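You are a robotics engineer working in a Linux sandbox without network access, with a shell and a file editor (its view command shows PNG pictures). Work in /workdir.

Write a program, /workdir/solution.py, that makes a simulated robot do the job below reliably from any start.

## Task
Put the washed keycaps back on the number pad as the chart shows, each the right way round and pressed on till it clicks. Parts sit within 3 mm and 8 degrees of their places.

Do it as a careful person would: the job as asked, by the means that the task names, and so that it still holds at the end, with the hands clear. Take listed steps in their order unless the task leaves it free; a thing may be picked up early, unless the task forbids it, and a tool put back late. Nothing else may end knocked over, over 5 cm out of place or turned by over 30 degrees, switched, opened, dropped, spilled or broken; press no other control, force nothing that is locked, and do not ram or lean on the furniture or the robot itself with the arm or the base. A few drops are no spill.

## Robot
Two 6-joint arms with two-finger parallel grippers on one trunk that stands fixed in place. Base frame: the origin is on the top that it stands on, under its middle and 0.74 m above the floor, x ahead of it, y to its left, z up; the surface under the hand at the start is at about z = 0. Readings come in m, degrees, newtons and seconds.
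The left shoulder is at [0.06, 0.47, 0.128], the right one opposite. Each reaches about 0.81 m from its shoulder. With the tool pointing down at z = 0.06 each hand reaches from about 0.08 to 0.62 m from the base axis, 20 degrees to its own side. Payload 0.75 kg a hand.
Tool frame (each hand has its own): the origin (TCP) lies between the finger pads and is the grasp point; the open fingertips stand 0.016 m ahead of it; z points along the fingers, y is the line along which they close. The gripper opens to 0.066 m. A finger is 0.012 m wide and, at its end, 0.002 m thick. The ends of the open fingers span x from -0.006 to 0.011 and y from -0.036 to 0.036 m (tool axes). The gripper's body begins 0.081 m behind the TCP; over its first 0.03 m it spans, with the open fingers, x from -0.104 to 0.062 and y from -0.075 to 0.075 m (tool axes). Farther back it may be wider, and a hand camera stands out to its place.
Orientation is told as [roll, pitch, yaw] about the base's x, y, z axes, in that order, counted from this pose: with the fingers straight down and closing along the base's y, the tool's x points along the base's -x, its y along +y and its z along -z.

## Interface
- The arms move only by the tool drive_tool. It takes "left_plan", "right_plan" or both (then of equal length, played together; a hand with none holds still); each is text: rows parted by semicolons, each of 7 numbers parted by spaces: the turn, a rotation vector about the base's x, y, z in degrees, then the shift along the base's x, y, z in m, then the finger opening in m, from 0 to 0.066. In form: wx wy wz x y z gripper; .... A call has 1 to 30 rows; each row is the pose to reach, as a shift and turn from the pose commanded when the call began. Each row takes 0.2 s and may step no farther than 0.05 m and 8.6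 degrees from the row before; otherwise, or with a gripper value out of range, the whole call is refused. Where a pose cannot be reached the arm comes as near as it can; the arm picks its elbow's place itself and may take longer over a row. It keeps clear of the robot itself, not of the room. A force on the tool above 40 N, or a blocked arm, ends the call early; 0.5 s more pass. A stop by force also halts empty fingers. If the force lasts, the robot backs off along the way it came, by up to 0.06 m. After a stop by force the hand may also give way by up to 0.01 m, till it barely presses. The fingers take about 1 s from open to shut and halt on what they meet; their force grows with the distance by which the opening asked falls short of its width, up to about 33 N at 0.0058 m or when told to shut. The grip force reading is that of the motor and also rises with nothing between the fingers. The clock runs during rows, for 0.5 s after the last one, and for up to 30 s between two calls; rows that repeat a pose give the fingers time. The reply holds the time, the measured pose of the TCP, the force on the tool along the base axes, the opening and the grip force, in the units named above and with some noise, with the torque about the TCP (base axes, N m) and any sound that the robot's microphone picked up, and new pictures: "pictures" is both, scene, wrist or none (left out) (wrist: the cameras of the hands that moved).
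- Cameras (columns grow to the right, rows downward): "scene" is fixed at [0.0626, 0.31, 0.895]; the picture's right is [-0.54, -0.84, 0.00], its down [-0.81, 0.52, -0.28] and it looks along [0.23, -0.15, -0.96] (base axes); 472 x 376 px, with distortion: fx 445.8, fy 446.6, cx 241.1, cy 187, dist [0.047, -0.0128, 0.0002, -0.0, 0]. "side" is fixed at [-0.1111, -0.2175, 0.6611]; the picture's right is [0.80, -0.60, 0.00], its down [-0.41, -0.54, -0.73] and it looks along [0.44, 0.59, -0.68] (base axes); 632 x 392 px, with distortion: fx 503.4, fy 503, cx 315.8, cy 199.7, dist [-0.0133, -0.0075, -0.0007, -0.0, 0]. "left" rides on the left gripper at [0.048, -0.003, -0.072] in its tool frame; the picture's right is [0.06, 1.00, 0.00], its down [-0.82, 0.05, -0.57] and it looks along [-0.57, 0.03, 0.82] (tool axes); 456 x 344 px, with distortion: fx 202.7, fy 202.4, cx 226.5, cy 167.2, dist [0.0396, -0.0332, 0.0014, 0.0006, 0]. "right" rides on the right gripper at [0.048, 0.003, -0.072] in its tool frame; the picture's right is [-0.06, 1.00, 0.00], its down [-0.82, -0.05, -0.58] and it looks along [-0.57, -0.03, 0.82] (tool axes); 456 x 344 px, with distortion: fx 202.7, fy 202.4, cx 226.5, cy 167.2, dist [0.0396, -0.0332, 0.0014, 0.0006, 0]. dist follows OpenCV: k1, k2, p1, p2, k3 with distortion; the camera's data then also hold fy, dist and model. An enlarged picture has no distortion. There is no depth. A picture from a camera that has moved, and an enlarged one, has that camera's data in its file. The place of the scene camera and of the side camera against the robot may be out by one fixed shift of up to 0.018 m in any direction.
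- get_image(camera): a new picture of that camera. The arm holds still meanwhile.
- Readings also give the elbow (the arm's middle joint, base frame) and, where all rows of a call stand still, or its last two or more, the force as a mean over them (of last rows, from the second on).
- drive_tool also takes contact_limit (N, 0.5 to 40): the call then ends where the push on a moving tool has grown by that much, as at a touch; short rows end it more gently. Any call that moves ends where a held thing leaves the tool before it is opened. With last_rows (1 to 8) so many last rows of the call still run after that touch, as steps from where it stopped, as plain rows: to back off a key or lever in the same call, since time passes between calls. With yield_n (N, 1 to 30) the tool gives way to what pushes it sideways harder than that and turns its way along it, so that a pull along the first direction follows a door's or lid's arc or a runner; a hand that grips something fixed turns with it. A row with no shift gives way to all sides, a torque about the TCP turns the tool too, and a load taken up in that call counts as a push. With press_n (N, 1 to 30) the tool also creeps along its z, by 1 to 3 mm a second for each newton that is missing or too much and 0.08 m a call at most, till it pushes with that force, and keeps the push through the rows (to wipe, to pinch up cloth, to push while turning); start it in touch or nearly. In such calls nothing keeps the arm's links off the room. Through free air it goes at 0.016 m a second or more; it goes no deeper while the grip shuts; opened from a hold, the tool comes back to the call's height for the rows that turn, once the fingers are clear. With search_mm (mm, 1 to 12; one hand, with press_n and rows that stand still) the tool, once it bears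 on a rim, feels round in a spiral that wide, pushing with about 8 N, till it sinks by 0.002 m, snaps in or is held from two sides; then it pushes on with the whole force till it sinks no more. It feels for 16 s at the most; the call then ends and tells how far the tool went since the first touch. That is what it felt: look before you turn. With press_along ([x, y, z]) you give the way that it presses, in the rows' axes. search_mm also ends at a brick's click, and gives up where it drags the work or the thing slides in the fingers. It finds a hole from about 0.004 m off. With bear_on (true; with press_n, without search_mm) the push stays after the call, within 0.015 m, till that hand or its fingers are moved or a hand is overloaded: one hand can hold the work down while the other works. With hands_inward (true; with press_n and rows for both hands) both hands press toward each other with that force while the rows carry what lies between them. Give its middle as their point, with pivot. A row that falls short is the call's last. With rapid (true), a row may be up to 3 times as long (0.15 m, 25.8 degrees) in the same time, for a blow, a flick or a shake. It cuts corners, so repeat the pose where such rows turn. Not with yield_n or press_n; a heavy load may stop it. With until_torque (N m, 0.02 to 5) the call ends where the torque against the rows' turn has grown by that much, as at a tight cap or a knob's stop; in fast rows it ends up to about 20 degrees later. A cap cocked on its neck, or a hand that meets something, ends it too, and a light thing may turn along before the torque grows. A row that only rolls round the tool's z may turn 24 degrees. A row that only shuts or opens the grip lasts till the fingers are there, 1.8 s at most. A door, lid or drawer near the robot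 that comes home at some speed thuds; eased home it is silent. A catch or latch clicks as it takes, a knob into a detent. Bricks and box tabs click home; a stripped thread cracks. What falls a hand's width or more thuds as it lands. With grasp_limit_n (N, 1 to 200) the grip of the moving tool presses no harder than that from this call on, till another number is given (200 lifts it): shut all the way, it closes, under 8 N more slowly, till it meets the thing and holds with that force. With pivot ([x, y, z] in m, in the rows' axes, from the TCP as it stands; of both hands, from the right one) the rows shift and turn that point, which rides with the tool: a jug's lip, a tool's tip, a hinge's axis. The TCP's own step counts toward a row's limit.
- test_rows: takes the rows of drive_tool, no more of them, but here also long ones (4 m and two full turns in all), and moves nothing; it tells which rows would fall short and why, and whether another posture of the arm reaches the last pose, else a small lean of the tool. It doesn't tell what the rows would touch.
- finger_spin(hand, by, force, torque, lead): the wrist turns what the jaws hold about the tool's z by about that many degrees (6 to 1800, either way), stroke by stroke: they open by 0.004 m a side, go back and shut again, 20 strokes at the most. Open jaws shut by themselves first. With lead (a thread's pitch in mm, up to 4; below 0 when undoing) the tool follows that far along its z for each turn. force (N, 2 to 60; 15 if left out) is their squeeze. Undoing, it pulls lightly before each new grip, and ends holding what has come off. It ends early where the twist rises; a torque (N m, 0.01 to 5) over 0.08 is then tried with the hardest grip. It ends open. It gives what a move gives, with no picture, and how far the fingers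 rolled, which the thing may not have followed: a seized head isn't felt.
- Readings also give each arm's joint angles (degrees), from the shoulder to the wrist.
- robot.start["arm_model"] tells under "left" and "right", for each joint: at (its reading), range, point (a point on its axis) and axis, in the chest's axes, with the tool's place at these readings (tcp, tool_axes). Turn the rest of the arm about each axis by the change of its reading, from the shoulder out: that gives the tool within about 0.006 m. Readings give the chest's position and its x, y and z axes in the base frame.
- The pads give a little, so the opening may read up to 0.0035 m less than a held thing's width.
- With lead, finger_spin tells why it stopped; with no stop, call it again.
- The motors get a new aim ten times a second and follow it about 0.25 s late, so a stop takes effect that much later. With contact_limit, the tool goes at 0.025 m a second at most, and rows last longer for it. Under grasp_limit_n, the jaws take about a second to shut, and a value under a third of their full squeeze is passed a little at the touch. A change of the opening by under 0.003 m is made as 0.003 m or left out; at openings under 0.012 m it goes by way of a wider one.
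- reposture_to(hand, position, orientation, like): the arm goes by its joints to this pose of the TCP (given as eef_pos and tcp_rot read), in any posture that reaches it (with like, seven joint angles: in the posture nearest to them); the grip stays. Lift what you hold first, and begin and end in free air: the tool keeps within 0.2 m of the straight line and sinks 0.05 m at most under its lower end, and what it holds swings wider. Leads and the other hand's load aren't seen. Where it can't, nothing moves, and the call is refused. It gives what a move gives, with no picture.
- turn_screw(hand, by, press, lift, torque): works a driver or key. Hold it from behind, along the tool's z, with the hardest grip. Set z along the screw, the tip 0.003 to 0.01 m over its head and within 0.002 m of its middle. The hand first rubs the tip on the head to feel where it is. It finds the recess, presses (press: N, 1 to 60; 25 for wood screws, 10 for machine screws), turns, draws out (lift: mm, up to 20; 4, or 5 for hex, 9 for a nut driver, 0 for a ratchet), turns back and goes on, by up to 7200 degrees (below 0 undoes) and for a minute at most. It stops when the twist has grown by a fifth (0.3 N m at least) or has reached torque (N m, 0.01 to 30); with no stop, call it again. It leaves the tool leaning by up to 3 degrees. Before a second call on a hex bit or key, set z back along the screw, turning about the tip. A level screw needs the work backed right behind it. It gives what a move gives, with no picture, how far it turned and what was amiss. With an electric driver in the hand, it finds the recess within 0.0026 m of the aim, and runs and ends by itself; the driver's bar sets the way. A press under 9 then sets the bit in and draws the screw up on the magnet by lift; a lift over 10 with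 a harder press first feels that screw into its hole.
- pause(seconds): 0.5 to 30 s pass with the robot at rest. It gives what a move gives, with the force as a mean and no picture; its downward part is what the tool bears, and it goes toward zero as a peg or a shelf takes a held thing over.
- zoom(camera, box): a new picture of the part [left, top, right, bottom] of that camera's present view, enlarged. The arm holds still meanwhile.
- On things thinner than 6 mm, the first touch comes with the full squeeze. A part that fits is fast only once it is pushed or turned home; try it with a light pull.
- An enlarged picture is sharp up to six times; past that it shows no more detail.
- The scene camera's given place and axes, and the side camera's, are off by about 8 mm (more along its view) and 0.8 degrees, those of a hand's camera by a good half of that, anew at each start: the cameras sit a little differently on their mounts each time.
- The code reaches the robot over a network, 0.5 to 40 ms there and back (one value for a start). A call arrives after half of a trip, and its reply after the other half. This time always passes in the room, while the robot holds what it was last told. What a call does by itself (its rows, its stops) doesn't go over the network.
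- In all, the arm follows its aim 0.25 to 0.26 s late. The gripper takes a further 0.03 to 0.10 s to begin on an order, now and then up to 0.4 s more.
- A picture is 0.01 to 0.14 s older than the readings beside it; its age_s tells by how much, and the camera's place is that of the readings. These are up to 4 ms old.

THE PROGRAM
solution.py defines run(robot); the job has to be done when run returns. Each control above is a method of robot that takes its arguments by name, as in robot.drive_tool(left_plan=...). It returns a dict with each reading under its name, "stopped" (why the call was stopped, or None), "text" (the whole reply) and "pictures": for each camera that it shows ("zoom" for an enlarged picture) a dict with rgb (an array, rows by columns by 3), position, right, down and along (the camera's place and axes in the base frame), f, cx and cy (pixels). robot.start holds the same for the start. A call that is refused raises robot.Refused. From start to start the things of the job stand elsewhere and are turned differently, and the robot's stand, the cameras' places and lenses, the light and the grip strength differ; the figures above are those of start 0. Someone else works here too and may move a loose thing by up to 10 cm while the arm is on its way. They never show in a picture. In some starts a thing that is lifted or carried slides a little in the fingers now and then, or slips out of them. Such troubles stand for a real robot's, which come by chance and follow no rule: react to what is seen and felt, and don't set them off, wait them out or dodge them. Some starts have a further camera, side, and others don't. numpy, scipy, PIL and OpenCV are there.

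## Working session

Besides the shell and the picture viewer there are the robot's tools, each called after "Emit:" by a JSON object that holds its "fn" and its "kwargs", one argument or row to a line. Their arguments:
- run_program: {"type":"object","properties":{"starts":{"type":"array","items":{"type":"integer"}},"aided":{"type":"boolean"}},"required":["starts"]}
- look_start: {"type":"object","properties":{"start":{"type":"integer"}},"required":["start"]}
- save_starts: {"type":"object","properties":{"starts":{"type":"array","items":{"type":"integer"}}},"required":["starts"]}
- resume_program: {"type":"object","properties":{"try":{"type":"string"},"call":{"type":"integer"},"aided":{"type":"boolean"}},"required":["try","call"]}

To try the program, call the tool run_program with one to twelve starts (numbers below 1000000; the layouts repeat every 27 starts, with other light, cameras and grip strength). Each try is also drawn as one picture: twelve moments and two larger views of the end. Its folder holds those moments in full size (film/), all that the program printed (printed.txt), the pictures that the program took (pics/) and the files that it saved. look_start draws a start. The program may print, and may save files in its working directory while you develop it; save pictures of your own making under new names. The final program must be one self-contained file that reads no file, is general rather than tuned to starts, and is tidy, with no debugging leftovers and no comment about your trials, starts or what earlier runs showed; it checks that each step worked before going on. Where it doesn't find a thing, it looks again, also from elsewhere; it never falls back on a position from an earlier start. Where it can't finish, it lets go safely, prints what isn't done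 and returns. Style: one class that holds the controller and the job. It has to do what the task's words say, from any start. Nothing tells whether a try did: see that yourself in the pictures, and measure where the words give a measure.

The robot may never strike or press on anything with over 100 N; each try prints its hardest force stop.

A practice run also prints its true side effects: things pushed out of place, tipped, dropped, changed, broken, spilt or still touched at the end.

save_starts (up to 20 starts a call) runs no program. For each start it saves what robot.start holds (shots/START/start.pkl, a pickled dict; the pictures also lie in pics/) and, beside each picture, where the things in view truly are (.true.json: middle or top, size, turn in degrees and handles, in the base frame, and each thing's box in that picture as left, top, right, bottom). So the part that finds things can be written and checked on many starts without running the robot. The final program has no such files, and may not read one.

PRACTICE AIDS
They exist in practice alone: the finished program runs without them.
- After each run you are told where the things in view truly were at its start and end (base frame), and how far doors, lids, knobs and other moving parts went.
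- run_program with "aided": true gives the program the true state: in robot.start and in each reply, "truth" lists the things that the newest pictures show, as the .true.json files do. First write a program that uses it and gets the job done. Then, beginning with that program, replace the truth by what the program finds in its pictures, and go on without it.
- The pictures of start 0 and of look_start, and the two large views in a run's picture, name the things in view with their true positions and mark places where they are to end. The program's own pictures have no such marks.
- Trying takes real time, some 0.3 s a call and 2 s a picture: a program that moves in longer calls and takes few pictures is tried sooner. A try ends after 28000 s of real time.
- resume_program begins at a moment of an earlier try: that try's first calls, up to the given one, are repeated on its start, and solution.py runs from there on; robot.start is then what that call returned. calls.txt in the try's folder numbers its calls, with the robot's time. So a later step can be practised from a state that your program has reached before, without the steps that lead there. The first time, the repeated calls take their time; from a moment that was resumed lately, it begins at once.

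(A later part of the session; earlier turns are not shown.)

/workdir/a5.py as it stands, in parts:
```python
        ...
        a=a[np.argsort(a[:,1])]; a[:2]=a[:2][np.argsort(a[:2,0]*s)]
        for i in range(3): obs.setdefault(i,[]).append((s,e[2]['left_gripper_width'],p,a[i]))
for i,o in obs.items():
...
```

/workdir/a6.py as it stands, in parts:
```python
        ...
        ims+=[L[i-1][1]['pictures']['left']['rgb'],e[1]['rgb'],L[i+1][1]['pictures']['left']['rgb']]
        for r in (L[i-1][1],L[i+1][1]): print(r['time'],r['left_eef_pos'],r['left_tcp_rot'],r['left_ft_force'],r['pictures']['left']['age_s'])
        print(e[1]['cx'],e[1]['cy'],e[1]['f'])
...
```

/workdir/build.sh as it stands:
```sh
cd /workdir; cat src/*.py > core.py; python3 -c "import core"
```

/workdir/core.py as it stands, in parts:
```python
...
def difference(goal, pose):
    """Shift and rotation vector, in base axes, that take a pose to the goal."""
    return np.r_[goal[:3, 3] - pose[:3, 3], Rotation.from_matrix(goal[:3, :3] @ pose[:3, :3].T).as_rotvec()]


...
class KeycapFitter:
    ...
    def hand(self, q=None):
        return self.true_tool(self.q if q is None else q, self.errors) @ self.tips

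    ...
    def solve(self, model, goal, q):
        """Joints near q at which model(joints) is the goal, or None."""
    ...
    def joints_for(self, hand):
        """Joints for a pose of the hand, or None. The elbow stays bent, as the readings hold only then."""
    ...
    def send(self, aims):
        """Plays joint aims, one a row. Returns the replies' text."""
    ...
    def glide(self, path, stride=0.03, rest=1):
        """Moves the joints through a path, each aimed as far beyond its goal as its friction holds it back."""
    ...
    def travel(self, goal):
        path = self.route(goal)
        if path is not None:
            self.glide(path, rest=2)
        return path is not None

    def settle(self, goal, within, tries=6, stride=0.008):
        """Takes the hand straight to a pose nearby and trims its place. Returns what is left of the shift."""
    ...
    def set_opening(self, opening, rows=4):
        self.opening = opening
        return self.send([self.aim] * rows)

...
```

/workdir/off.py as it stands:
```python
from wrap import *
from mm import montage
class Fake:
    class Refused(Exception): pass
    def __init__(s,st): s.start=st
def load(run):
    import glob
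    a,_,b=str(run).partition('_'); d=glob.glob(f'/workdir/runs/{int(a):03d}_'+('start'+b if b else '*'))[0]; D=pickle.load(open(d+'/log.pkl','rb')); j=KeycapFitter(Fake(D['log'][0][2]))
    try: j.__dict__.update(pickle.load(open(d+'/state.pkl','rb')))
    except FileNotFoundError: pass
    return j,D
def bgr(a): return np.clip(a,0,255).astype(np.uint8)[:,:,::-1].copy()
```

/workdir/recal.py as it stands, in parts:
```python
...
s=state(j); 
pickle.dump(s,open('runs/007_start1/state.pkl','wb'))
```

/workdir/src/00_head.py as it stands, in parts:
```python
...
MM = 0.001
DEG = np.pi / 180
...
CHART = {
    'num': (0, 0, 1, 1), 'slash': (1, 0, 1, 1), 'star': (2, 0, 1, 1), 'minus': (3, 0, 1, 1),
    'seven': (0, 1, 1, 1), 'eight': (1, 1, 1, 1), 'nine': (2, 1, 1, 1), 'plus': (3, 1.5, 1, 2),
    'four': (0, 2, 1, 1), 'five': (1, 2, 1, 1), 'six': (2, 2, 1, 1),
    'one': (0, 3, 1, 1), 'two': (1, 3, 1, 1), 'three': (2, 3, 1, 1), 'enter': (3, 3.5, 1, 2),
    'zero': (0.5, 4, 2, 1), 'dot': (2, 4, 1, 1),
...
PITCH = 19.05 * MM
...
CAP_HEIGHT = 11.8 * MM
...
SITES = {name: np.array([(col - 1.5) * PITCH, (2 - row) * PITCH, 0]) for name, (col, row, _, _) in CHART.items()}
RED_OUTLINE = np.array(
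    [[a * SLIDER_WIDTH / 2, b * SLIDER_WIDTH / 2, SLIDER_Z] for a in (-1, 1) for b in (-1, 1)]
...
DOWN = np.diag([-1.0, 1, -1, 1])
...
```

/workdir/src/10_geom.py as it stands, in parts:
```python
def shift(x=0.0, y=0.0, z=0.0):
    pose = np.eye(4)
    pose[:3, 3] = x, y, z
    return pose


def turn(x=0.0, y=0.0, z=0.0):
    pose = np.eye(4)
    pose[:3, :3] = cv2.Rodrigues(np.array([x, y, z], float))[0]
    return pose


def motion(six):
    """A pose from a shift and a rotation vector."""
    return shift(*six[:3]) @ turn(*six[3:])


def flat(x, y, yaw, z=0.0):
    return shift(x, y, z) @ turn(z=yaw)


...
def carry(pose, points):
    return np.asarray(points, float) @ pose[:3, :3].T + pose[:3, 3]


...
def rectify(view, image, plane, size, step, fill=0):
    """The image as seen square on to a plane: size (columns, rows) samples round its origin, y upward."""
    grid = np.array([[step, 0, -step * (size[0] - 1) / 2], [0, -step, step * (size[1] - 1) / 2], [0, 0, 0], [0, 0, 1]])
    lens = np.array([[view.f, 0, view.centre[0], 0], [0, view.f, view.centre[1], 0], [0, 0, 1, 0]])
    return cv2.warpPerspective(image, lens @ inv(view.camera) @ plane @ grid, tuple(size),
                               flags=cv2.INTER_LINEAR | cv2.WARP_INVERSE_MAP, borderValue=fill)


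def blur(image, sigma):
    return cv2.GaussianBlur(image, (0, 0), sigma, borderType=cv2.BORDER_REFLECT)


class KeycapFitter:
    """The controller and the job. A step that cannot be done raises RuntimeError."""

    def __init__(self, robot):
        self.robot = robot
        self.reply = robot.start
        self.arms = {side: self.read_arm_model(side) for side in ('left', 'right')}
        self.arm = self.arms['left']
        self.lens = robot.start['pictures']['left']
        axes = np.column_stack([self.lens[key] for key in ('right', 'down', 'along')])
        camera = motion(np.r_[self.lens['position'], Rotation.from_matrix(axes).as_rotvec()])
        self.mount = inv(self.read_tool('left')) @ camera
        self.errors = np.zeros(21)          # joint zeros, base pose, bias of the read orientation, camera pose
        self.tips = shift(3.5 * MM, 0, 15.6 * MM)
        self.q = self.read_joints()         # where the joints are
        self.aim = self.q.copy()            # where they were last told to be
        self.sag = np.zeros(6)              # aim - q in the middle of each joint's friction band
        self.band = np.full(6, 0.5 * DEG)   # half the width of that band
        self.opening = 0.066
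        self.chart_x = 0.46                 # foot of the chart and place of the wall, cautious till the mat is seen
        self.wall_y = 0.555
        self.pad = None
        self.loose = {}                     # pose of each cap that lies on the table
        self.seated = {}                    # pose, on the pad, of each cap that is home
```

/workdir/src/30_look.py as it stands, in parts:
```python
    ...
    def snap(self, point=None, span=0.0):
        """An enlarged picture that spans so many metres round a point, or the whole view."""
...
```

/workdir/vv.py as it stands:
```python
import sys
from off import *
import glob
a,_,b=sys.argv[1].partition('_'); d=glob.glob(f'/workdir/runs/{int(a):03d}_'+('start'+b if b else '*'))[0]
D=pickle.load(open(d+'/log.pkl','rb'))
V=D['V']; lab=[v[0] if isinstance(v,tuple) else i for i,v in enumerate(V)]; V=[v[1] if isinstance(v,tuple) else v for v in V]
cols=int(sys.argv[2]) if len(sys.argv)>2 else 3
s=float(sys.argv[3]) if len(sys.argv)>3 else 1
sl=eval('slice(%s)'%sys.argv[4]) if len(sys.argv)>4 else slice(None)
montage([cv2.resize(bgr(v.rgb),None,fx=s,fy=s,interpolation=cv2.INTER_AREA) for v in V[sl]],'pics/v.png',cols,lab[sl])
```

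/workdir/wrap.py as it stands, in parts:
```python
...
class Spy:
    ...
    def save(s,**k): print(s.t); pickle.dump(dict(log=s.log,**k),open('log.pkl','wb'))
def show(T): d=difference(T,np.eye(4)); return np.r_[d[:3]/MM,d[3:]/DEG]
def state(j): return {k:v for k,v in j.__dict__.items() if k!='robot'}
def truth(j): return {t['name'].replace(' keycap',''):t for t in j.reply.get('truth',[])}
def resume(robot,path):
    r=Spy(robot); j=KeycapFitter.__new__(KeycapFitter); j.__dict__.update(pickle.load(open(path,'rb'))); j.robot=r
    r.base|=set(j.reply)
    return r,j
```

View /workdir/pics/v.png

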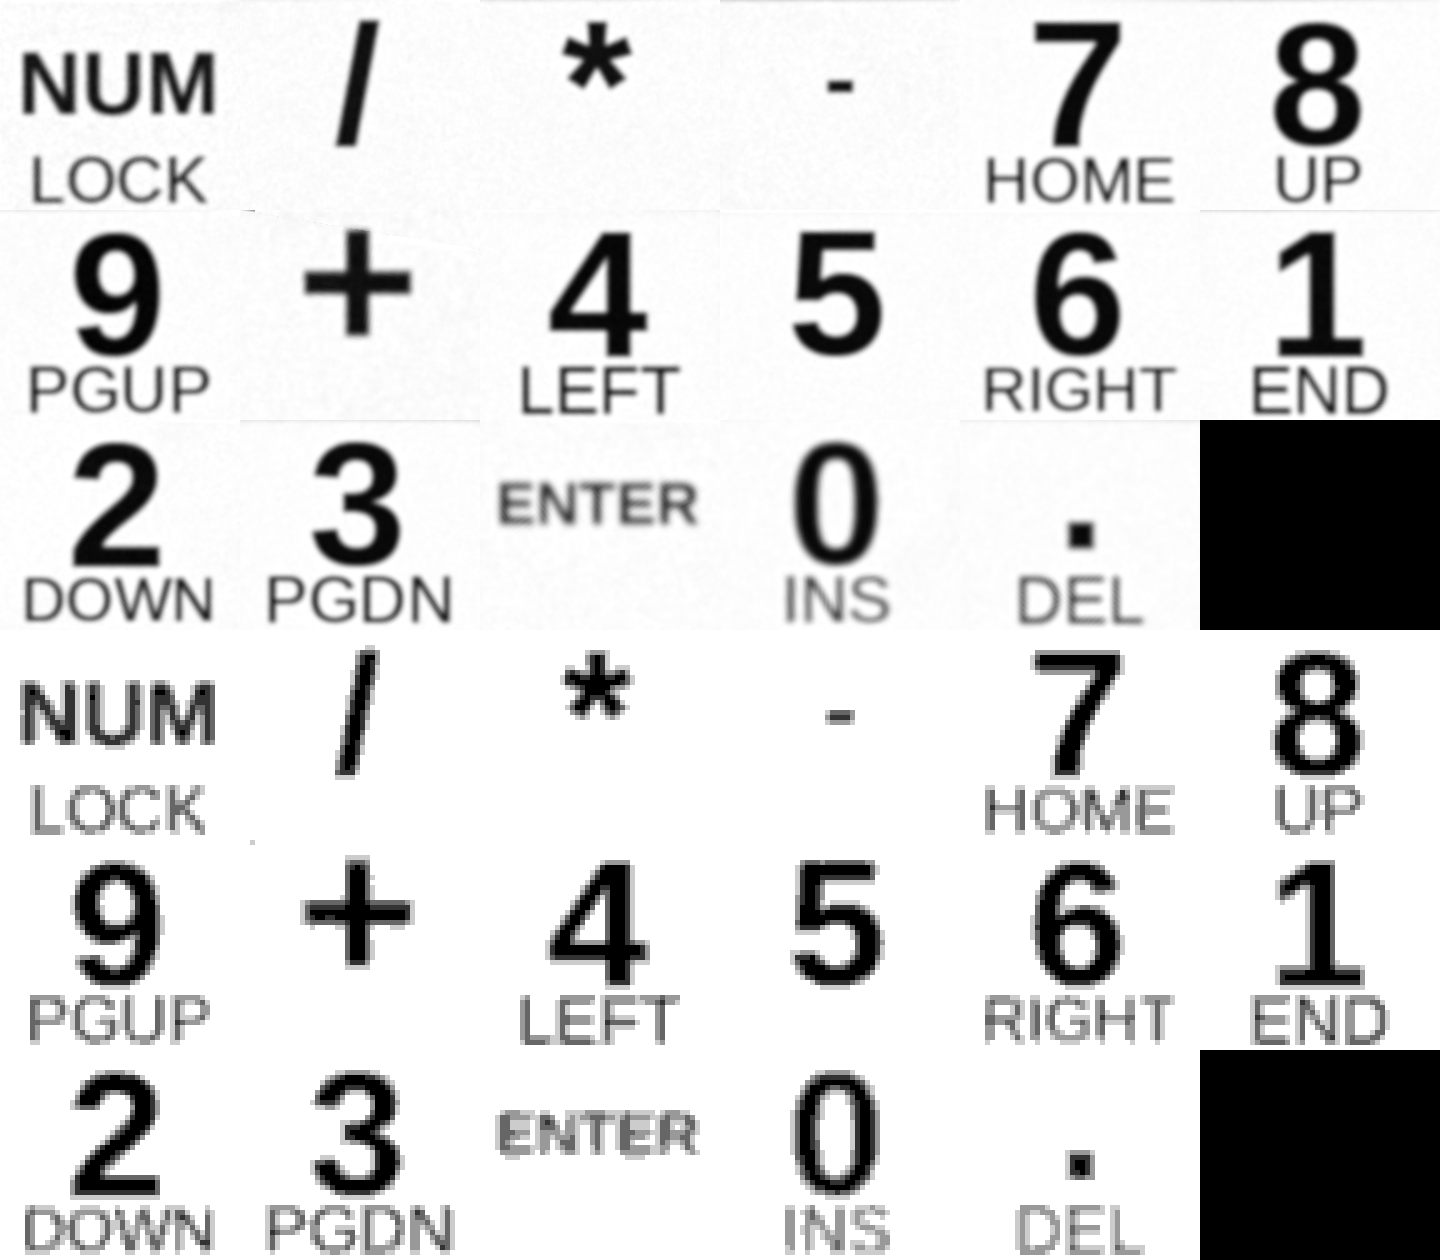

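```bash
cd /workdir && python3 - <<'EOF'
import numpy as np,base64,zlib,textwrap
A=np.load('atlas.npy'); A[1,38:,:4]=0
b=base64.b64encode(zlib.compress(A.tobytes(),9)).decode()
open('src/02_legends.py','w').write('''
BAR_LENGTH = 8.52 * MM
BAR_WIDTH = 0.72 * MM
BAR_AHEAD = 5.19 * MM           # from the middle of a small cap to that of its blue bar
LEGEND_STEP = 0.25 * MM
# The legends in the chart's order: 42 rows by 48 columns each, six shades of ink, zipped.
LEGENDS = """
'''+'\n'.join(textwrap.wrap(b,120))+'\n"""\n')
EOF
cat > src/40_caps.py <<'EOF'

    # ------------------------------------------------------------------ reading caps

    @staticmethod
    def draw_faces():
        """The ink on the top face of each cap."""
        legends = np.frombuffer(zlib.decompress(base64.b64decode(LEGENDS)), np.uint8).reshape(-1, 42, 48)
        faces = {}
        for name, legend in zip(CHART, legends):
            wider, deeper = EXTRA[name]
            columns, rows = 48 + round(wider / LEGEND_STEP), 50 + round(deeper / LEGEND_STEP)
            ahead, aside = np.meshgrid(np.arange(rows) - (rows - 1) / 2, np.arange(columns) - (columns - 1) / 2, indexing='ij')
            along = (BAR_LENGTH + wider) / 2 / LEGEND_STEP - np.abs(aside)
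            across = BAR_WIDTH / 2 / LEGEND_STEP - np.abs(ahead - (BAR_AHEAD + deeper / 2) / LEGEND_STEP)
            face = 0.88 * np.clip(along + 0.5, 0, 1) * np.clip(across + 0.5, 0, 1)
            face[:42, columns // 2 - 24:columns // 2 + 24] = legend / 5
            faces[name] = face.astype(np.float32)
        return faces

    @staticmethod
    def ink(view, point):
        """The picture's dark strokes, as thin as those of a legend at that point, and the size of a pixel there."""
        pixel = carry(inv(view.camera), point)[2] / view.f
        red = blur(view.rgb[..., 0], max(0.1 * MM / pixel, 0.5)) + 1
        reach = int(2.6 * MM / pixel) | 1
        return 1 - red / cv2.morphologyEx(red, cv2.MORPH_CLOSE, np.ones((reach, reach), np.uint8)), pixel

    def fit_legend(self, view, name, pose, free=(0, 1, 5)):
        """Moves a cap's pose along its free axes till its legend covers the one seen. Returns it and the likeness."""
        (ink, pixel), face = self.ink(view, pose[:3, 3]), self.faces[name]
        steps = np.diag([0.08 * MM] * 3 + [0.8 * DEG] * 3)[list(free)]

        def seen(at, sigma):
            return unit(blur(rectify(view, ink, at, face.shape[::-1], LEGEND_STEP), sigma))

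        for sigma in (4, 4, 2, 2, 1, 1, 1, 1):
            drawn = unit(blur(face, np.hypot(sigma, pixel / LEGEND_STEP)))
            slopes = np.array([seen(pose @ motion(step), sigma) - seen(pose @ motion(-step), sigma) for step in steps]) / 2
            damping = (3e-5 if sigma > 1 else 1e-6) * np.eye(len(steps))
            move = np.linalg.solve(slopes @ slopes.T + damping, slopes @ (drawn - seen(pose, sigma)))
            pose = pose @ motion(move @ steps / max(1, np.abs(move).max() / 15))
        return pose, drawn @ seen(pose, sigma)
EOF
python3 - <<'EOF'
s=open('/workdir/src/10_geom.py').read()
s=s.replace('''

class KeycapFitter''','''

def unit(image):
    """The pixels as a vector, such that the product of two is their correlation."""
    values = image.ravel() - image.mean()
    return values / (norm(values) + 1e-9)


class KeycapFitter''').replace("        self.pad = None\n","        self.faces = self.draw_faces()\n        self.pad = None\n")
open('/workdir/src/10_geom.py','w').write(s)
s=open('/workdir/src/00_head.py').read()
s=s.replace("RED_OUTLINE =","EXTRA = {name: (np.array(key[2:]) - 1) * PITCH for name, key in CHART.items()}    # size beyond that of a small cap\nRED_OUTLINE =")
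open('/workdir/src/00_head.py','w').write(s)
s=open('/workdir/wrap.py').read()
s=s.replace("    r.base|=","    j.faces=j.draw_faces(); r.base|=")
open('/workdir/wrap.py','w').write(s)
EOF
sh build.sh
cat > solution.py <<'EOF'
import sys; sys.path.insert(0,'/workdir')
from wrap import *
def run(robot):
    r,j=resume(robot,'/workdir/runs/007_start1/state.pkl'); V=[]
    j.chart_x=.5; j.wall_y=.64
    def tr(cam='scene'):
        x=r.get_image(camera=cam); return {t['name'].replace(' keycap',''):t for t in x.get('truth',[])}
    def rep(tag,name):
        t=truth(j).get(name); x=j.reply
        print(tag,'#%d'%(len(r.log)-1),'hand',show(j.hand()@DOWN),'aim',show(j.hand(j.aim)@DOWN)[:3],'F',x['left_ft_force'],'w',x['left_gripper_width'],x['left_grip_force'],'| cap',t and (np.round((np.array(t['centre']))/MM,1),t['yaw'],t['tilt']))
    def see(name,C,free=range(6)):
        v=j.snap(C[:3,3],.03); V.append(v); C,s=j.fit_legend(v,name,C); C,s=j.fit_legend(v,name,C,free)
        print('    seen',show(C),round(s,3),'in hand',show(inv(j.hand()@DOWN)@C@turn(z=k*np.pi/2))); return C
    try:
        T=tr()
        for name in ['five']:
            t=T[name]; c=np.array(t['centre']); C=flat(c[0],c[1],t['yaw']*DEG,CAP_HEIGHT)
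            k=1; G=C@flat(0,0,k*np.pi/2,-4.5*MM)@DOWN
            P=j.pad@shift(*SITES[name])@flat(0,0,k*np.pi/2,0.06)@DOWN
            q=j.joints_for(shift(z=.05)@G); p=j.joints_for(P)
            j.opening=.03; j.travel(q); rep('over',name); C=see(name,C,(0,1,5))
            G=C@flat(0,0,k*np.pi/2,-4.5*MM)@DOWN
            j.settle(G,1*MM,tries=3); rep('down',name); see(name,C)
            pickle.dump(state(j),open('state0.pkl','wb')); print('state at',len(r.log)-1)
            j.set_opening(0,5); rep('shut',name); H=inv(j.hand())@see(name,C)
            j.glide([q]); rep('up',name); see(name,j.hand()@H)
            j.travel(p); rep('over pad',name); H=inv(j.hand())@see(name,j.hand()@H)
            V.append(j.snap(carry(j.hand(),[0,0,0.015]),.08))
            j.H=H
            pickle.dump(state(j),open('state.pkl','wb')); print('state at',len(r.log)-1)
    finally: r.save(V=V)
EOF
```

```text
(no output)
```

Emit:
{"fn": "resume_program", "kwargs": {
  "try": "007_start1",
  "call": 53,
  "aided": true
}}

```text
start 1: the program ran to its end; ended at 74 s after 15 calls; force stops 0; side effects: wj key five is still touched; picture: runs/011_start1/film.png
truly, at the start (base frame, m): number pad middle [0.305, 0.25, 0.011], turned -90.0 degrees; num keycap middle [0.106, 0.35, 0.006], turned 83.0 degrees; slash keycap middle [0.316, 0.352, 0.006], turned -143.0 degrees; star keycap middle [0.267, 0.133, 0.006], turned -124.0 degrees; minus keycap middle [0.169, 0.231, 0.006], turned -86.0 degrees; seven keycap middle [0.184, 0.171, 0.006], turned 46.0 degrees; eight keycap middle [0.199, 0.27, 0.006], turned -110.0 degrees; nine keycap middle [0.144, 0.278, 0.006], turned -114.0 degrees; plus keycap middle [0.449, 0.233, 0.006], turned 57.0 degrees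; four keycap middle [0.243, 0.422, 0.006], turned 80.0 degrees; five keycap middle [0.369, 0.083, 0.006], turned 143.0 degrees; six keycap middle [0.321, 0.141, 0.006], turned 97.0 degrees; one keycap middle [0.268, 0.355, 0.006], turned -62.0 degrees; two keycap middle [0.096, 0.138, 0.006], turned -164.0 degrees; three keycap middle [0.284, 0.177, 0.006], turned 12.0 degrees; enter keycap middle [0.409, 0.33, 0.006], turned -161.0 degrees
truly, at the end (base frame, m): number pad middle [0.305, 0.25, 0.011], turned -90.0 degrees; num keycap middle [0.106, 0.35, 0.006], turned 83.0 degrees; slash keycap middle [0.316, 0.352, 0.006], turned -143.0 degrees; star keycap middle [0.267, 0.133, 0.006], turned -124.0 degrees; minus keycap middle [0.169, 0.231, 0.006], turned -86.0 degrees; seven keycap middle [0.184, 0.171, 0.006], turned 46.0 degrees; eight keycap middle [0.199, 0.27, 0.006], turned -110.0 degrees; nine keycap middle [0.144, 0.278, 0.006], turned -114.0 degrees; plus keycap middle [0.449, 0.233, 0.006], turned 57.0 degrees; four keycap middle [0.243, 0.422, 0.006], turned 80.0 degrees; five keycap middle [0.298, 0.258, 0.065], turned -90.0 degrees; six keycap middle [0.321, 0.141, 0.006], turned 97.0 degrees; one keycap middle [0.268, 0.355, 0.006], turned -62.0 degrees; two keycap middle [0.096, 0.138, 0.006], turned -164.0 degrees; three keycap middle [0.284, 0.177, 0.006], turned 12.0 degrees; enter keycap middle [0.409, 0.33, 0.006], turned -161.0 degrees
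   #1 None None {'taken': ''}
over #3 hand [ 366.68   85.6    49.88   -1.29    2.12 -126.76] aim [368.1   81.08  64.97] F [2.6, -1.7, -1.1] w 0.0299 0.2 | cap (array([369.,  83.,   6.]), 143.0, 0)
    seen [369.09  82.01  11.8    0.     0.   143.15] 0.998 in hand [  1.33   5.41 -37.92   2.     0.17  -0.07]
down #6 hand [ 368.76   81.83    6.49    0.49   -0.42 -127.08] aim [369.12  80.54   6.76] F [-0.3, -0.4, 1.2] w 0.0299 0.1 | cap (array([369.,  83.,   6.]), 143.0, 0)
    seen [369.38  82.27  12.72  -0.22  -0.65 143.19] 0.998 in hand [-0.75  0.28  6.22 -0.48  0.31  0.27]
state at 7
shut #8 hand [ 368.4    82.01    5.79    0.32   -0.38 -127.08] aim [369.12  80.54   6.76] F [-0.6, 1.5, 3.3] w 0.0147 32.6 | cap (array([368.,  83.,   6.]), 143.0, 0)
    seen [369.26  82.74  12.78  -0.26  -1.   143.14] 0.997 in hand [-1.11  0.29  6.99 -0.44  0.69  0.22]
up #10 hand [ 369.34   84.65   52.72    0.08    1.05 -126.94] aim [373.07  79.05  70.99] F [0.9, -0.6, -1.8] w 0.0147 33.2 | cap (array([369.,  85.,  53.]), 143.0, 1)
    seen [370.36  85.44  60.09   0.86  -2.35 143.28] 0.997 in hand [-1.3   0.26  7.36 -0.45  1.04  0.24]
over pad #13 hand [298.79 258.57  64.71  -0.34  -1.32   0.14] aim [301.41 257.4   68.35] F [1.9, -1.4, -0.2] w 0.0147 32.6 | cap (array([298., 258.,  65.]), -90.0, 2)
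    seen [297.52 258.85  71.73  -0.22  -1.16 -89.64] 0.994 in hand [-1.11  0.25  7.04 -0.53  0.72  0.23]
state at 15
{'get_image': [1, 0.8064413070678711], 'test_rows': [2, 0.4523181915283203], 'drive_tool': [6, 17.945899724960327], 'zoom': [6, 4.769126653671265]}
```

```bash
cd /workdir && python3 vv.py 11; tail -3 runs/011_start1/calls.txt
```

```text
66 73.5 s drive_tool
67 73.5 s zoom
68 73.5 s zoom
```

View /workdir/pics/v.png

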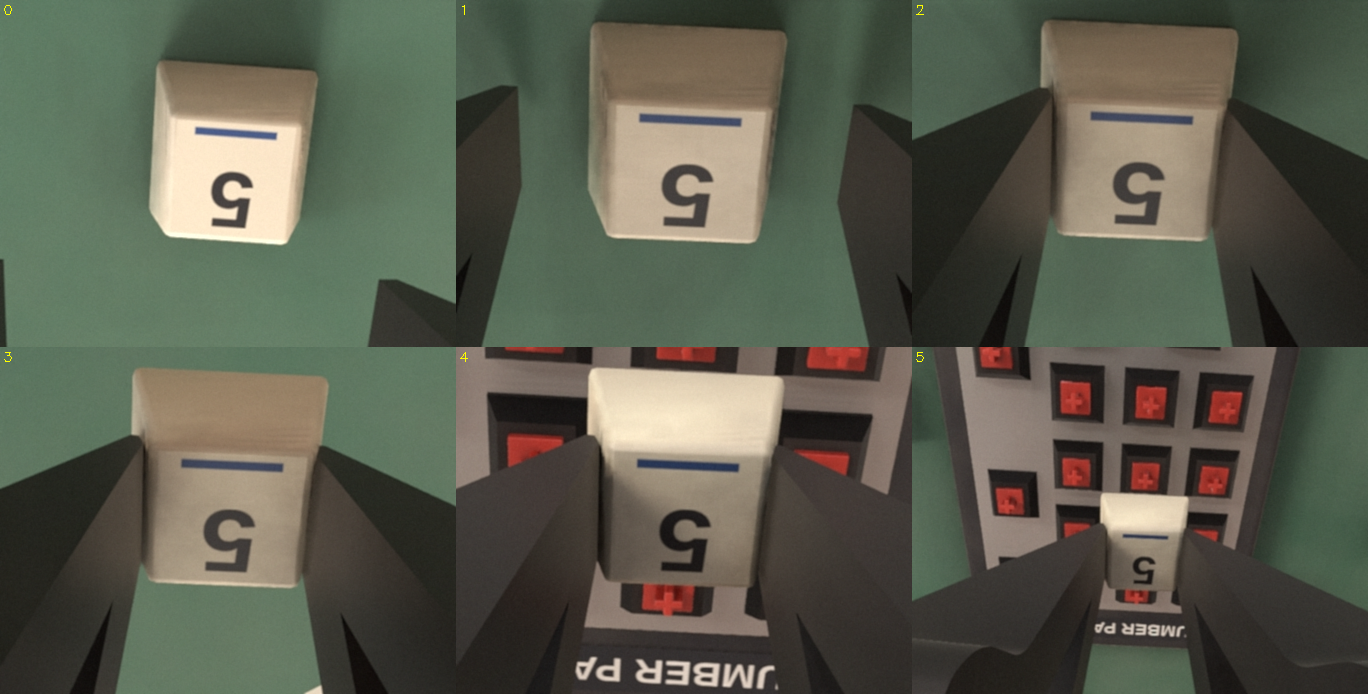

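```bash
cd /workdir && cat > exp.py <<'EOF'
from wrap import *
class X:
    def __init__(s,robot,path):
        s.r,s.j=resume(robot,path); s.V=[]; s.j.chart_x=.5; s.j.wall_y=.64
    def tr(s,cam='scene'):
        x=s.r.get_image(camera=cam); return {t['name'].replace(' keycap',''):t for t in x.get('truth',[])}
    def rep(s,tag,name):
        j=s.j; t=truth(j).get(name); x=j.reply; S=inv(j.pad@shift(*SITES[name]))
        print(tag,'#%d'%(len(s.r.log)-1),'cap',show(S@j.hand()@j.H),'aim',show(S@j.hand(j.aim)@j.H)[:3],'F',x.get('left_mean force',x['left_ft_force']),'w',x['left_gripper_width'],x['left_grip_force'],'|',t and (np.round(carry(S,t['centre'])/MM,1).tolist(),t['yaw'],t['tilt']))
    def see(s,name,C,free=range(6),span=.03):
        j=s.j; v=j.snap(C[:3,3],span); s.V.append(v); C,sc=j.fit_legend(v,name,C); C,sc=j.fit_legend(v,name,C,free)
        print('    seen',show(inv(j.pad@shift(*SITES[name]))@C),round(sc,3),'slid',show(inv(j.hand()@j.H)@C)); return C
    def keep(s,f='state.pkl'): pickle.dump(state(s.j),open(f,'wb')); print('state at',len(s.r.log)-1)
    def nudge(s,d,n=3,rest=2):
        j=s.j; a=j.solve(j.hand,shift(*np.array(d)*MM)@j.hand(j.aim),j.aim)
        return j.send([j.aim+(a-j.aim)*(k+1)/n for k in range(n)]+[a]*rest)
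EOF
cat > solution.py <<'EOF'
import sys; sys.path.insert(0,'/workdir')
from exp import *
def run(robot):
    x=X(robot,'/workdir/runs/011_start1/state.pkl'); j=x.j; n='five'
    try:
        x.tr('left')
        S=j.pad@shift(*SITES[n])
        j.settle(S@shift(z=.042)@inv(j.H),np.array([.5,.5,2])*MM,8); x.rep('set',n)
        for k in range(22):
            x.nudge([0,0,-2]); x.rep('dn',n)
            if k%4==3: x.see(n,j.hand()@j.H)
        j.set_opening(.021); x.rep('open',n); C=x.see(n,j.hand()@j.H)
        x.nudge([0,0,50],8); x.rep('up',n); x.see(n,S@shift(z=.033)); x.V.append(j.snap(C[:3,3],.1))
    finally: x.r.save(V=x.V)
EOF
```

```text
(no output)
```

Emit:
{"fn": "resume_program", "kwargs": {
  "try": "011_start1",
  "call": 68,
  "aided": true
}}

```text
start 1: the program crashed; ended at 102 s after 23 calls; force stops 1, the hardest at 40 N; side effects: wj key five is still touched; picture: runs/012_start1/film.png
truly, at the start (base frame, m): number pad middle [0.305, 0.25, 0.011], turned -90.0 degrees; num keycap middle [0.106, 0.35, 0.006], turned 83.0 degrees; slash keycap middle [0.316, 0.352, 0.006], turned -143.0 degrees; star keycap middle [0.267, 0.133, 0.006], turned -124.0 degrees; minus keycap middle [0.169, 0.231, 0.006], turned -86.0 degrees; seven keycap middle [0.184, 0.171, 0.006], turned 46.0 degrees; eight keycap middle [0.199, 0.27, 0.006], turned -110.0 degrees; nine keycap middle [0.144, 0.278, 0.006], turned -114.0 degrees; plus keycap middle [0.449, 0.233, 0.006], turned 57.0 degrees; four keycap middle [0.243, 0.422, 0.006], turned 80.0 degrees; five keycap middle [0.369, 0.083, 0.006], turned 143.0 degrees; six keycap middle [0.321, 0.141, 0.006], turned 97.0 degrees; one keycap middle [0.268, 0.355, 0.006], turned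 -62.0 degrees; two keycap middle [0.096, 0.138, 0.006], turned -164.0 degrees; three keycap middle [0.284, 0.177, 0.006], turned 12.0 degrees; enter keycap middle [0.409, 0.33, 0.006], turned -161.0 degrees
truly, at the end (base frame, m): number pad middle [0.305, 0.25, 0.011], turned -90.0 degrees; num keycap middle [0.106, 0.35, 0.006], turned 83.0 degrees; slash keycap middle [0.316, 0.352, 0.006], turned -143.0 degrees; star keycap middle [0.267, 0.133, 0.006], turned -124.0 degrees; minus keycap middle [0.169, 0.231, 0.006], turned -86.0 degrees; seven keycap middle [0.184, 0.171, 0.006], turned 46.0 degrees; eight keycap middle [0.199, 0.27, 0.006], turned -110.0 degrees; nine keycap middle [0.144, 0.278, 0.006], turned -114.0 degrees; plus keycap middle [0.449, 0.233, 0.006], turned 57.0 degrees; four keycap middle [0.243, 0.422, 0.006], turned 80.0 degrees; five keycap middle [0.301, 0.256, 0.032], turned -90.0 degrees; six keycap middle [0.321, 0.141, 0.006], turned 97.0 degrees; one keycap middle [0.268, 0.355, 0.006], turned -62.0 degrees; two keycap middle [0.096, 0.138, 0.006], turned -164.0 degrees; three keycap middle [0.284, 0.177, 0.006], turned 12.0 degrees; enter keycap middle [0.409, 0.33, 0.006], turned -161.0 degrees
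-0.48 -0.42] aim [ 1.88  0.41 38.09] F [0.58, -0.05, 1.44] w 0.0147 33.1 | ([1.4, -0.1, 33.0], -90.0, 2)
    seen [ 1.3   0.15 39.45  0.87 -0.31 -0.39] 0.998 slid [ 0.01  0.07 -0.23 -0.08  0.17  0.03]
dn #16 cap [ 1.8   0.59 38.64  1.05 -0.57 -0.43] aim [ 1.88  0.41 36.09] F [0.33, -0.2, 3.65] w 0.0147 33.0 | ([2.4, 0.9, 32.0], -90.0, 2)
dn #17 cap [ 1.83  0.57 38.52  1.05 -0.68 -0.44] aim [ 1.88  0.41 34.09] F [-1.01, 1.15, 13.03] w 0.0145 33.2 | ([2.4, 0.9, 32.0], -90.0, 2)
dn #18 cap [ 1.93  0.62 38.47  1.26 -0.76 -0.45] aim [ 1.88  0.41 32.09] F [-3.3, 3.04, 17.73] w 0.0145 33.0 | ([2.4, 0.9, 32.0], -90.0, 2)
dn #19 cap [ 2.04  0.74 38.33  1.36 -0.86 -0.56] aim [ 1.88  0.41 30.09] F [-4.28, 4.32, 22.81] w 0.0145 32.6 | ([2.4, 0.9, 32.0], -90.0, 2)
    seen [ 2.09  0.87 38.13  0.69 -0.18 -0.47] 0.998 slid [ 0.05  0.13 -0.21 -0.68  0.68  0.08]
dn #21 cap [ 2.4   1.15 38.14  1.57 -1.15 -0.58] aim [ 1.88  0.41 28.09] F [-6.29, 5.69, 30.12] w 0.0147 33.1 | ([2.4, 1.9, 32.0], -90.0, 1)
dn #22 cap [ 2.58  1.19 38.02  1.68 -1.14 -0.58] aim [ 1.88  0.41 26.09] F [-8.16, 6.09, 31.44] w 0.0147 33.2 | ([2.4, 1.9, 32.0], -90.0, 1)
   #23 102.0 stopped in row 5 (left hand): the force on the tool passed its limit at 40 N (the readings are from after the stop); the commanded pose is now the measured one {'stops so far': '1, the hardest at 40 N', 'stopped in row 5 (left hand)': 'the force on the tool passed its limit at 40 N (the readings are from after the stop); the commanded pose is now the measured one'}
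{'get_image': [1, 0.6617851257324219], 'drive_tool': [20, 37.895915031433105], 'zoom': [2, 2.36578631401062]}
Traceback (most recent call last):
  File "solution.py", line 10, in run
    x.nudge([0,0,-2]); x.rep('dn',n)
    ~~~~~~~^^^^^^^^^^
  File "/workdir/exp.py", line 16, in nudge
    return j.send([j.aim+(a-j.aim)*(k+1)/n for k in range(n)]+[a]*rest)
           ~~~~~~^^^^^^^^^^^^^^^^^^^^^^^^^^^^^^^^^^^^^^^^^^^^^^^^^^^^^^
  File "/workdir/core.py", line 298, in send
    raise RuntimeError('the arm was held up: ' + (self.reply['stopped'] or 'out of reach'))
RuntimeError: the arm was held up: stopped in row 5 (left hand): the force on the tool passed its limit at 40 N (the readings are from after the stop); the commanded pose is now the measured one
```

```bash
cd /workdir && python3 vv.py 12 4 .8
```

```text
(no output)
```

View /workdir/pics/v.png

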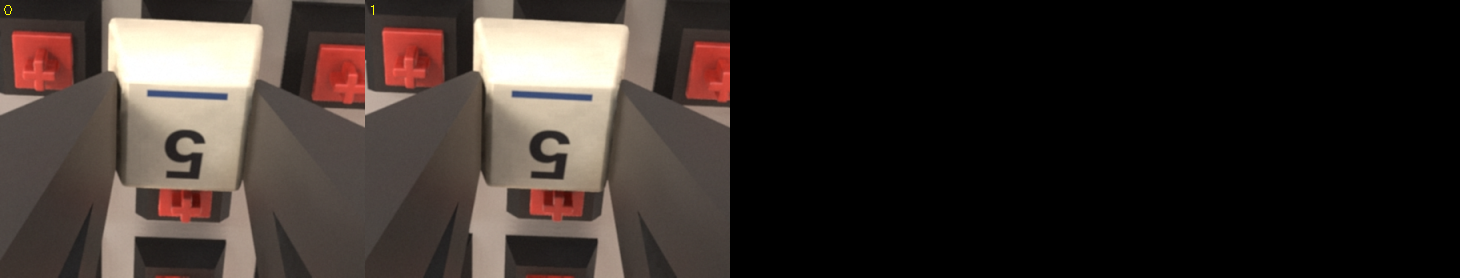

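```bash
cd /workdir && head -8 runs/012_start1/printed.txt; cat > solution.py <<'EOF'
import sys; sys.path.insert(0,'/workdir')
from exp import *
def run(robot):
    x=X(robot,'/workdir/runs/011_start1/state.pkl'); j=x.j; n='five'
    try:
        x.tr('left')
        S=j.pad@shift(*SITES[n])
        j.settle(S@shift(z=.046)@inv(j.H),np.array([.5,.5,2])*MM,2); x.rep('set',n)
        for k in range(30):
            e=difference(S,j.hand()@j.H@shift(z=-CAP_HEIGHT))[:3]/MM
            F=j.reply.get('left_mean force',[0,0,0])[2]
            inside=-e[2]<25.6
            if F>30: break
            x.nudge([e[0]*.6,e[1]*.6,-1.2 if F<2.5 or inside else 0],2,2); x.rep('dn',n)
        j.set_opening(.021); x.rep('open',n); C=x.see(n,j.hand()@j.H)
        x.nudge([0,0,50],8); x.rep('up',n); x.see(n,S@shift(z=.033)); x.V.append(j.snap(C[:3,3],.1))
    finally: x.r.save(V=x.V)
EOF
```

```text
   #1 None None {'taken': ''}
set #10 cap [ 0.6  -0.51 41.96  0.42 -0.01 -0.48] aim [ 1.88  0.4  46.09] F [1.9, -2.5, -1.5] w 0.0147 33.0 | ([0.4, -0.1, 36.0], -90.0, 1)
dn #11 cap [ 0.92 -0.09 41.82  0.52 -0.11 -0.49] aim [ 1.88  0.4  44.09] F [1.72, -1.07, -0.11] w 0.0147 32.9 | ([1.4, -0.1, 36.0], -90.0, 1)
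dn #12 cap [ 0.73 -0.38 41.08  0.63 -0.2  -0.5 ] aim [ 1.88  0.4  42.09] F [1.32, -1.34, 0.41] w 0.0147 32.5 | ([0.4, -0.1, 35.0], -90.0, 1)
dn #13 cap [ 1.14 -0.06 40.75  0.73 -0.29 -0.51] aim [ 1.88  0.41 40.09] F [1.39, -0.74, 0.53] w 0.0147 33.0 | ([1.4, -0.1, 34.0], -90.0, 1)
dn #14 cap [ 1.28  0.07 39.68  0.95 -0.48 -0.42] aim [ 1.88  0.41 38.09] F [0.58, -0.05, 1.44] w 0.0147 33.1 | ([1.4, -0.1, 33.0], -90.0, 2)
    seen [ 1.3   0.15 39.45  0.87 -0.31 -0.39] 0.998 slid [ 0.01  0.07 -0.23 -0.08  0.17  0.03]
dn #16 cap [ 1.8   0.59 38.64  1.05 -0.57 -0.43] aim [ 1.88  0.41 36.09] F [0.33, -0.2, 3.65] w 0.0147 33.0 | ([2.4, 0.9, 32.0], -90.0, 2)
```

Emit:
{"fn": "resume_program", "kwargs": {
  "try": "011_start1",
  "call": 68,
  "aided": true
}}

```text
start 1: the program ran to its end; ended at 109 s after 29 calls; force stops 0; side effects: none; picture: runs/013_start1/film.png
truly, at the start (base frame, m): number pad middle [0.305, 0.25, 0.011], turned -90.0 degrees; num keycap middle [0.106, 0.35, 0.006], turned 83.0 degrees; slash keycap middle [0.316, 0.352, 0.006], turned -143.0 degrees; star keycap middle [0.267, 0.133, 0.006], turned -124.0 degrees; minus keycap middle [0.169, 0.231, 0.006], turned -86.0 degrees; seven keycap middle [0.184, 0.171, 0.006], turned 46.0 degrees; eight keycap middle [0.199, 0.27, 0.006], turned -110.0 degrees; nine keycap middle [0.144, 0.278, 0.006], turned -114.0 degrees; plus keycap middle [0.449, 0.233, 0.006], turned 57.0 degrees; four keycap middle [0.243, 0.422, 0.006], turned 80.0 degrees; five keycap middle [0.369, 0.083, 0.006], turned 143.0 degrees; six keycap middle [0.321, 0.141, 0.006], turned 97.0 degrees; one keycap middle [0.268, 0.355, 0.006], turned -62.0 degrees; two keycap middle [0.096, 0.138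, 0.006], turned -164.0 degrees; three keycap middle [0.284, 0.177, 0.006], turned 12.0 degrees; enter keycap middle [0.409, 0.33, 0.006], turned -161.0 degrees
truly, at the end (base frame, m): number pad middle [0.305, 0.25, 0.011], turned -90.0 degrees; num keycap middle [0.106, 0.35, 0.006], turned 83.0 degrees; slash keycap middle [0.316, 0.352, 0.006], turned -143.0 degrees; star keycap middle [0.267, 0.133, 0.006], turned -124.0 degrees; minus keycap middle [0.169, 0.231, 0.006], turned -86.0 degrees; seven keycap middle [0.184, 0.171, 0.006], turned 46.0 degrees; eight keycap middle [0.199, 0.27, 0.006], turned -110.0 degrees; nine keycap middle [0.144, 0.278, 0.006], turned -114.0 degrees; plus keycap middle [0.449, 0.233, 0.006], turned 57.0 degrees; four keycap middle [0.243, 0.422, 0.006], turned 80.0 degrees; five keycap middle [0.299, 0.26, 0.029], turned -91.0 degrees; six keycap middle [0.321, 0.141, 0.006], turned 97.0 degrees; one keycap middle [0.268, 0.355, 0.006], turned -62.0 degrees; two keycap middle [0.096, 0.138, 0.006], turned -164.0 degrees; three keycap middle [0.284, 0.177, 0.006], turned 12.0 degrees; enter keycap middle [0.409, 0.33, 0.006], turned -161.0 degrees
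 ([0.4, 0.9, 35.0], -90.0, 2)
dn #12 cap [-0.75 -0.47 39.97  0.73 -0.19 -0.4 ] aim [-0.02  0.55 38.65] F [0.67, -0.68, 1.19] w 0.0147 33.1 | ([-0.6, -0.1, 34.0], -90.0, 1)
dn #13 cap [-0.43 -0.16 39.53  0.83 -0.29 -0.41] aim [ 0.41  0.74 37.45] F [-0.26, 0.0, 1.29] w 0.0147 33.3 | ([-0.6, -0.1, 33.0], -90.0, 2)
dn #14 cap [ 0.06  0.15 38.14  0.83 -0.29 -0.41] aim [ 0.63  0.73 36.25] F [0.48, -0.11, 1.38] w 0.0147 33.4 | ([0.4, 0.9, 32.0], -90.0, 2)
dn #15 cap [-0.14  0.04 36.74  0.83 -0.29 -0.41] aim [ 0.56  0.54 35.05] F [-0.67, 0.07, 1.96] w 0.0147 32.8 | ([0.4, -0.1, 30.0], -90.0, 2)
dn #16 cap [ 0.26 -0.42 35.9   0.94 -0.38 -0.42] aim [ 0.6   0.42 33.85] F [-1.34, 1.21, 7.96] w 0.0147 33.6 | ([0.4, -0.1, 30.0], -90.0, 2)
dn #17 cap [ 0.16 -0.42 35.8   0.94 -0.38 -0.42] aim [ 0.4   0.55 32.65] F [-2.74, 1.91, 10.89] w 0.0147 33.2 | ([0.4, -0.1, 30.0], -90.0, 2)
dn #18 cap [ 0.26 -0.42 35.6   0.94 -0.38 -0.42] aim [ 0.26  0.69 31.45] F [-3.47, 2.82, 15.16] w 0.0145 33.1 | ([0.4, -0.1, 29.0], -90.0, 2)
   #19 98.0 None {'heard': 'snap'}
dn #19 cap [-0.3  -0.6  34.83  1.15 -0.57 -0.44] aim [ 0.06  0.83 30.25] F [-2.43, 2.11, 13.38] w 0.0145 32.6 | ([0.4, -0.1, 29.0], -90.0, 2)
dn #20 cap [-0.31 -0.5  34.73  1.14 -0.58 -0.54] aim [ 0.17  1.05 29.05] F [-5.14, 3.4, 19.43] w 0.0145 33.3 | ([0.4, -0.1, 28.0], -91.0, 2)
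dn #21 cap [-0.21 -0.5  34.63  1.14 -0.57 -0.54] aim [ 0.28  1.21 27.85] F [-7.03, 5.37, 20.78] w 0.0147 32.8 | ([0.4, -0.1, 28.0], -91.0, 1)
dn #22 cap [-0.2  -0.4  34.63  1.15 -0.57 -0.44] aim [ 0.33  1.37 26.65] F [-6.4, 5.25, 21.63] w 0.0147 33.2 | ([0.4, -0.1, 28.0], -91.0, 1)
dn #23 cap [-0.17 -0.42 34.51  1.15 -0.67 -0.44] aim [ 0.38  1.47 25.45] F [-8.77, 7.01, 27.52] w 0.0147 33.4 | ([0.4, -0.1, 28.0], -91.0, 1)
dn #24 cap [-0.19 -0.19 34.39  1.25 -0.67 -0.55] aim [ 0.4   1.58 24.25] F [-10.13, 8.35, 31.48] w 0.0147 32.9 | ([0.4, -0.1, 28.0], -90.0, 1)
open #25 cap [ 0.51  0.83 26.6   0.93 -0.49 -0.44] aim [ 0.4   1.58 24.25] F [-5.25, 3.76, 17.85] w 0.0207 0.2 | ([0.4, -0.1, 29.0], -90.0, 0)
    seen [-0.17 -4.25 33.3   6.8   6.32 -8.5 ] 0.385 slid [-0.59 -4.98  6.78  5.81  6.77 -8.14]
up #27 cap [-3.29 -2.97 66.44 -0.12  0.67 -0.51] aim [ 0.4   1.59 74.25] F [0.28, -0.35, -2.05] w 0.0207 0.0 | ([-0.6, -0.1, 29.0], -91.0, 0)
    seen [-0.52  0.32 33.97  0.71  0.13 -0.49] 0.999 slid [  3.12   3.39 -32.43   0.83  -0.53   0.02]
{'get_image': [1, 0.7088282108306885], 'drive_tool': [25, 55.803295850753784], 'zoom': [3, 3.0378875732421875]}
```

```bash
cd /workdir && cut -c1-190 runs/013_start1/printed.txt | head -32
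```

```text
   #1 None None {'taken': ''}
set #4 cap [ 0.81  1.51 46.85  0.52  0.11 -0.27] aim [ 5.2   4.32 48.26] F [-1.8, 2.2, -0.8] w 0.0147 32.8 | ([1.4, 1.9, 41.0], -90.0, 1)
dn #5 cap [ 1.32  2.01 46.55  0.52  0.11 -0.27] aim [ 4.72  3.35 47.06] F [-1.01, 0.92, 0.49] w 0.0147 32.6 | ([1.4, 1.9, 40.0], -90.0, 1)
dn #6 cap [ 3.12  1.57 46.26  0.74 -0.18 -0.39] aim [ 3.94  2.08 45.86] F [0.97, -0.69, 0.93] w 0.0147 33.0 | ([3.4, 1.9, 40.0], -90.0, 1)
dn #7 cap [ 1.18 -0.66 43.53  0.53  0.01 -0.38] aim [ 2.05  1.05 44.66] F [1.35, -1.86, 0.28] w 0.0147 32.8 | ([1.4, -0.1, 37.0], -90.0, 1)
dn #8 cap [ 0.69 -0.57 42.64  0.53  0.   -0.38] aim [ 1.34  1.38 43.45] F [0.91, -1.46, 0.69] w 0.0147 33.1 | ([0.4, -0.1, 36.0], -90.0, 1)
dn #9 cap [ 0.62 -0.07 42.4   0.63 -0.09 -0.39] aim [ 0.93  1.65 42.25] F [0.96, -1.06, 0.48] w 0.0147 33.2 | ([0.4, -0.1, 36.0], -90.0, 1)
dn #10 cap [ 0.75  0.98 42.21  0.94 -0.28 -0.41] aim [ 0.55  1.62 41.05] F [0.25, -0.46, 1.47] w 0.0147 33.4 | ([0.4, 0.9, 36.0], -90.0, 2)
dn #11 cap [ 0.07  0.44 41.23  0.83 -0.29 -0.41] aim [ 0.06  0.91 39.85] F [0.74, -0.48, 1.25] w 0.0147 32.8 | ([0.4, 0.9, 35.0], -90.0, 2)
dn #12 cap [-0.75 -0.47 39.97  0.73 -0.19 -0.4 ] aim [-0.02  0.55 38.65] F [0.67, -0.68, 1.19] w 0.0147 33.1 | ([-0.6, -0.1, 34.0], -90.0, 1)
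dn #13 cap [-0.43 -0.16 39.53  0.83 -0.29 -0.41] aim [ 0.41  0.74 37.45] F [-0.26, 0.0, 1.29] w 0.0147 33.3 | ([-0.6, -0.1, 33.0], -90.0, 2)
dn #14 cap [ 0.06  0.15 38.14  0.83 -0.29 -0.41] aim [ 0.63  0.73 36.25] F [0.48, -0.11, 1.38] w 0.0147 33.4 | ([0.4, 0.9, 32.0], -90.0, 2)
dn #15 cap [-0.14  0.04 36.74  0.83 -0.29 -0.41] aim [ 0.56  0.54 35.05] F [-0.67, 0.07, 1.96] w 0.0147 32.8 | ([0.4, -0.1, 30.0], -90.0, 2)
dn #16 cap [ 0.26 -0.42 35.9   0.94 -0.38 -0.42] aim [ 0.6   0.42 33.85] F [-1.34, 1.21, 7.96] w 0.0147 33.6 | ([0.4, -0.1, 30.0], -90.0, 2)
dn #17 cap [ 0.16 -0.42 35.8   0.94 -0.38 -0.42] aim [ 0.4   0.55 32.65] F [-2.74, 1.91, 10.89] w 0.0147 33.2 | ([0.4, -0.1, 30.0], -90.0, 2)
dn #18 cap [ 0.26 -0.42 35.6   0.94 -0.38 -0.42] aim [ 0.26  0.69 31.45] F [-3.47, 2.82, 15.16] w 0.0145 33.1 | ([0.4, -0.1, 29.0], -90.0, 2)
   #19 98.0 None {'heard': 'snap'}
dn #19 cap [-0.3  -0.6  34.83  1.15 -0.57 -0.44] aim [ 0.06  0.83 30.25] F [-2.43, 2.11, 13.38] w 0.0145 32.6 | ([0.4, -0.1, 29.0], -90.0, 2)
dn #20 cap [-0.31 -0.5  34.73  1.14 -0.58 -0.54] aim [ 0.17  1.05 29.05] F [-5.14, 3.4, 19.43] w 0.0145 33.3 | ([0.4, -0.1, 28.0], -91.0, 2)
dn #21 cap [-0.21 -0.5  34.63  1.14 -0.57 -0.54] aim [ 0.28  1.21 27.85] F [-7.03, 5.37, 20.78] w 0.0147 32.8 | ([0.4, -0.1, 28.0], -91.0, 1)
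dn #22 cap [-0.2  -0.4  34.63  1.15 -0.57 -0.44] aim [ 0.33  1.37 26.65] F [-6.4, 5.25, 21.63] w 0.0147 33.2 | ([0.4, -0.1, 28.0], -91.0, 1)
dn #23 cap [-0.17 -0.42 34.51  1.15 -0.67 -0.44] aim [ 0.38  1.47 25.45] F [-8.77, 7.01, 27.52] w 0.0147 33.4 | ([0.4, -0.1, 28.0], -91.0, 1)
dn #24 cap [-0.19 -0.19 34.39  1.25 -0.67 -0.55] aim [ 0.4   1.58 24.25] F [-10.13, 8.35, 31.48] w 0.0147 32.9 | ([0.4, -0.1, 28.0], -90.0, 1)
open #25 cap [ 0.51  0.83 26.6   0.93 -0.49 -0.44] aim [ 0.4   1.58 24.25] F [-5.25, 3.76, 17.85] w 0.0207 0.2 | ([0.4, -0.1, 29.0], -90.0, 0)
    seen [-0.17 -4.25 33.3   6.8   6.32 -8.5 ] 0.385 slid [-0.59 -4.98  6.78  5.81  6.77 -8.14]
up #27 cap [-3.29 -2.97 66.44 -0.12  0.67 -0.51] aim [ 0.4   1.59 74.25] F [0.28, -0.35, -2.05] w 0.0207 0.0 | ([-0.6, -0.1, 29.0], -91.0, 0)
    seen [-0.52  0.32 33.97  0.71  0.13 -0.49] 0.999 slid [  3.12   3.39 -32.43   0.83  -0.53   0.02]
{'get_image': [1, 0.7088282108306885], 'drive_tool': [25, 55.803295850753784], 'zoom': [3, 3.0378875732421875]}
```

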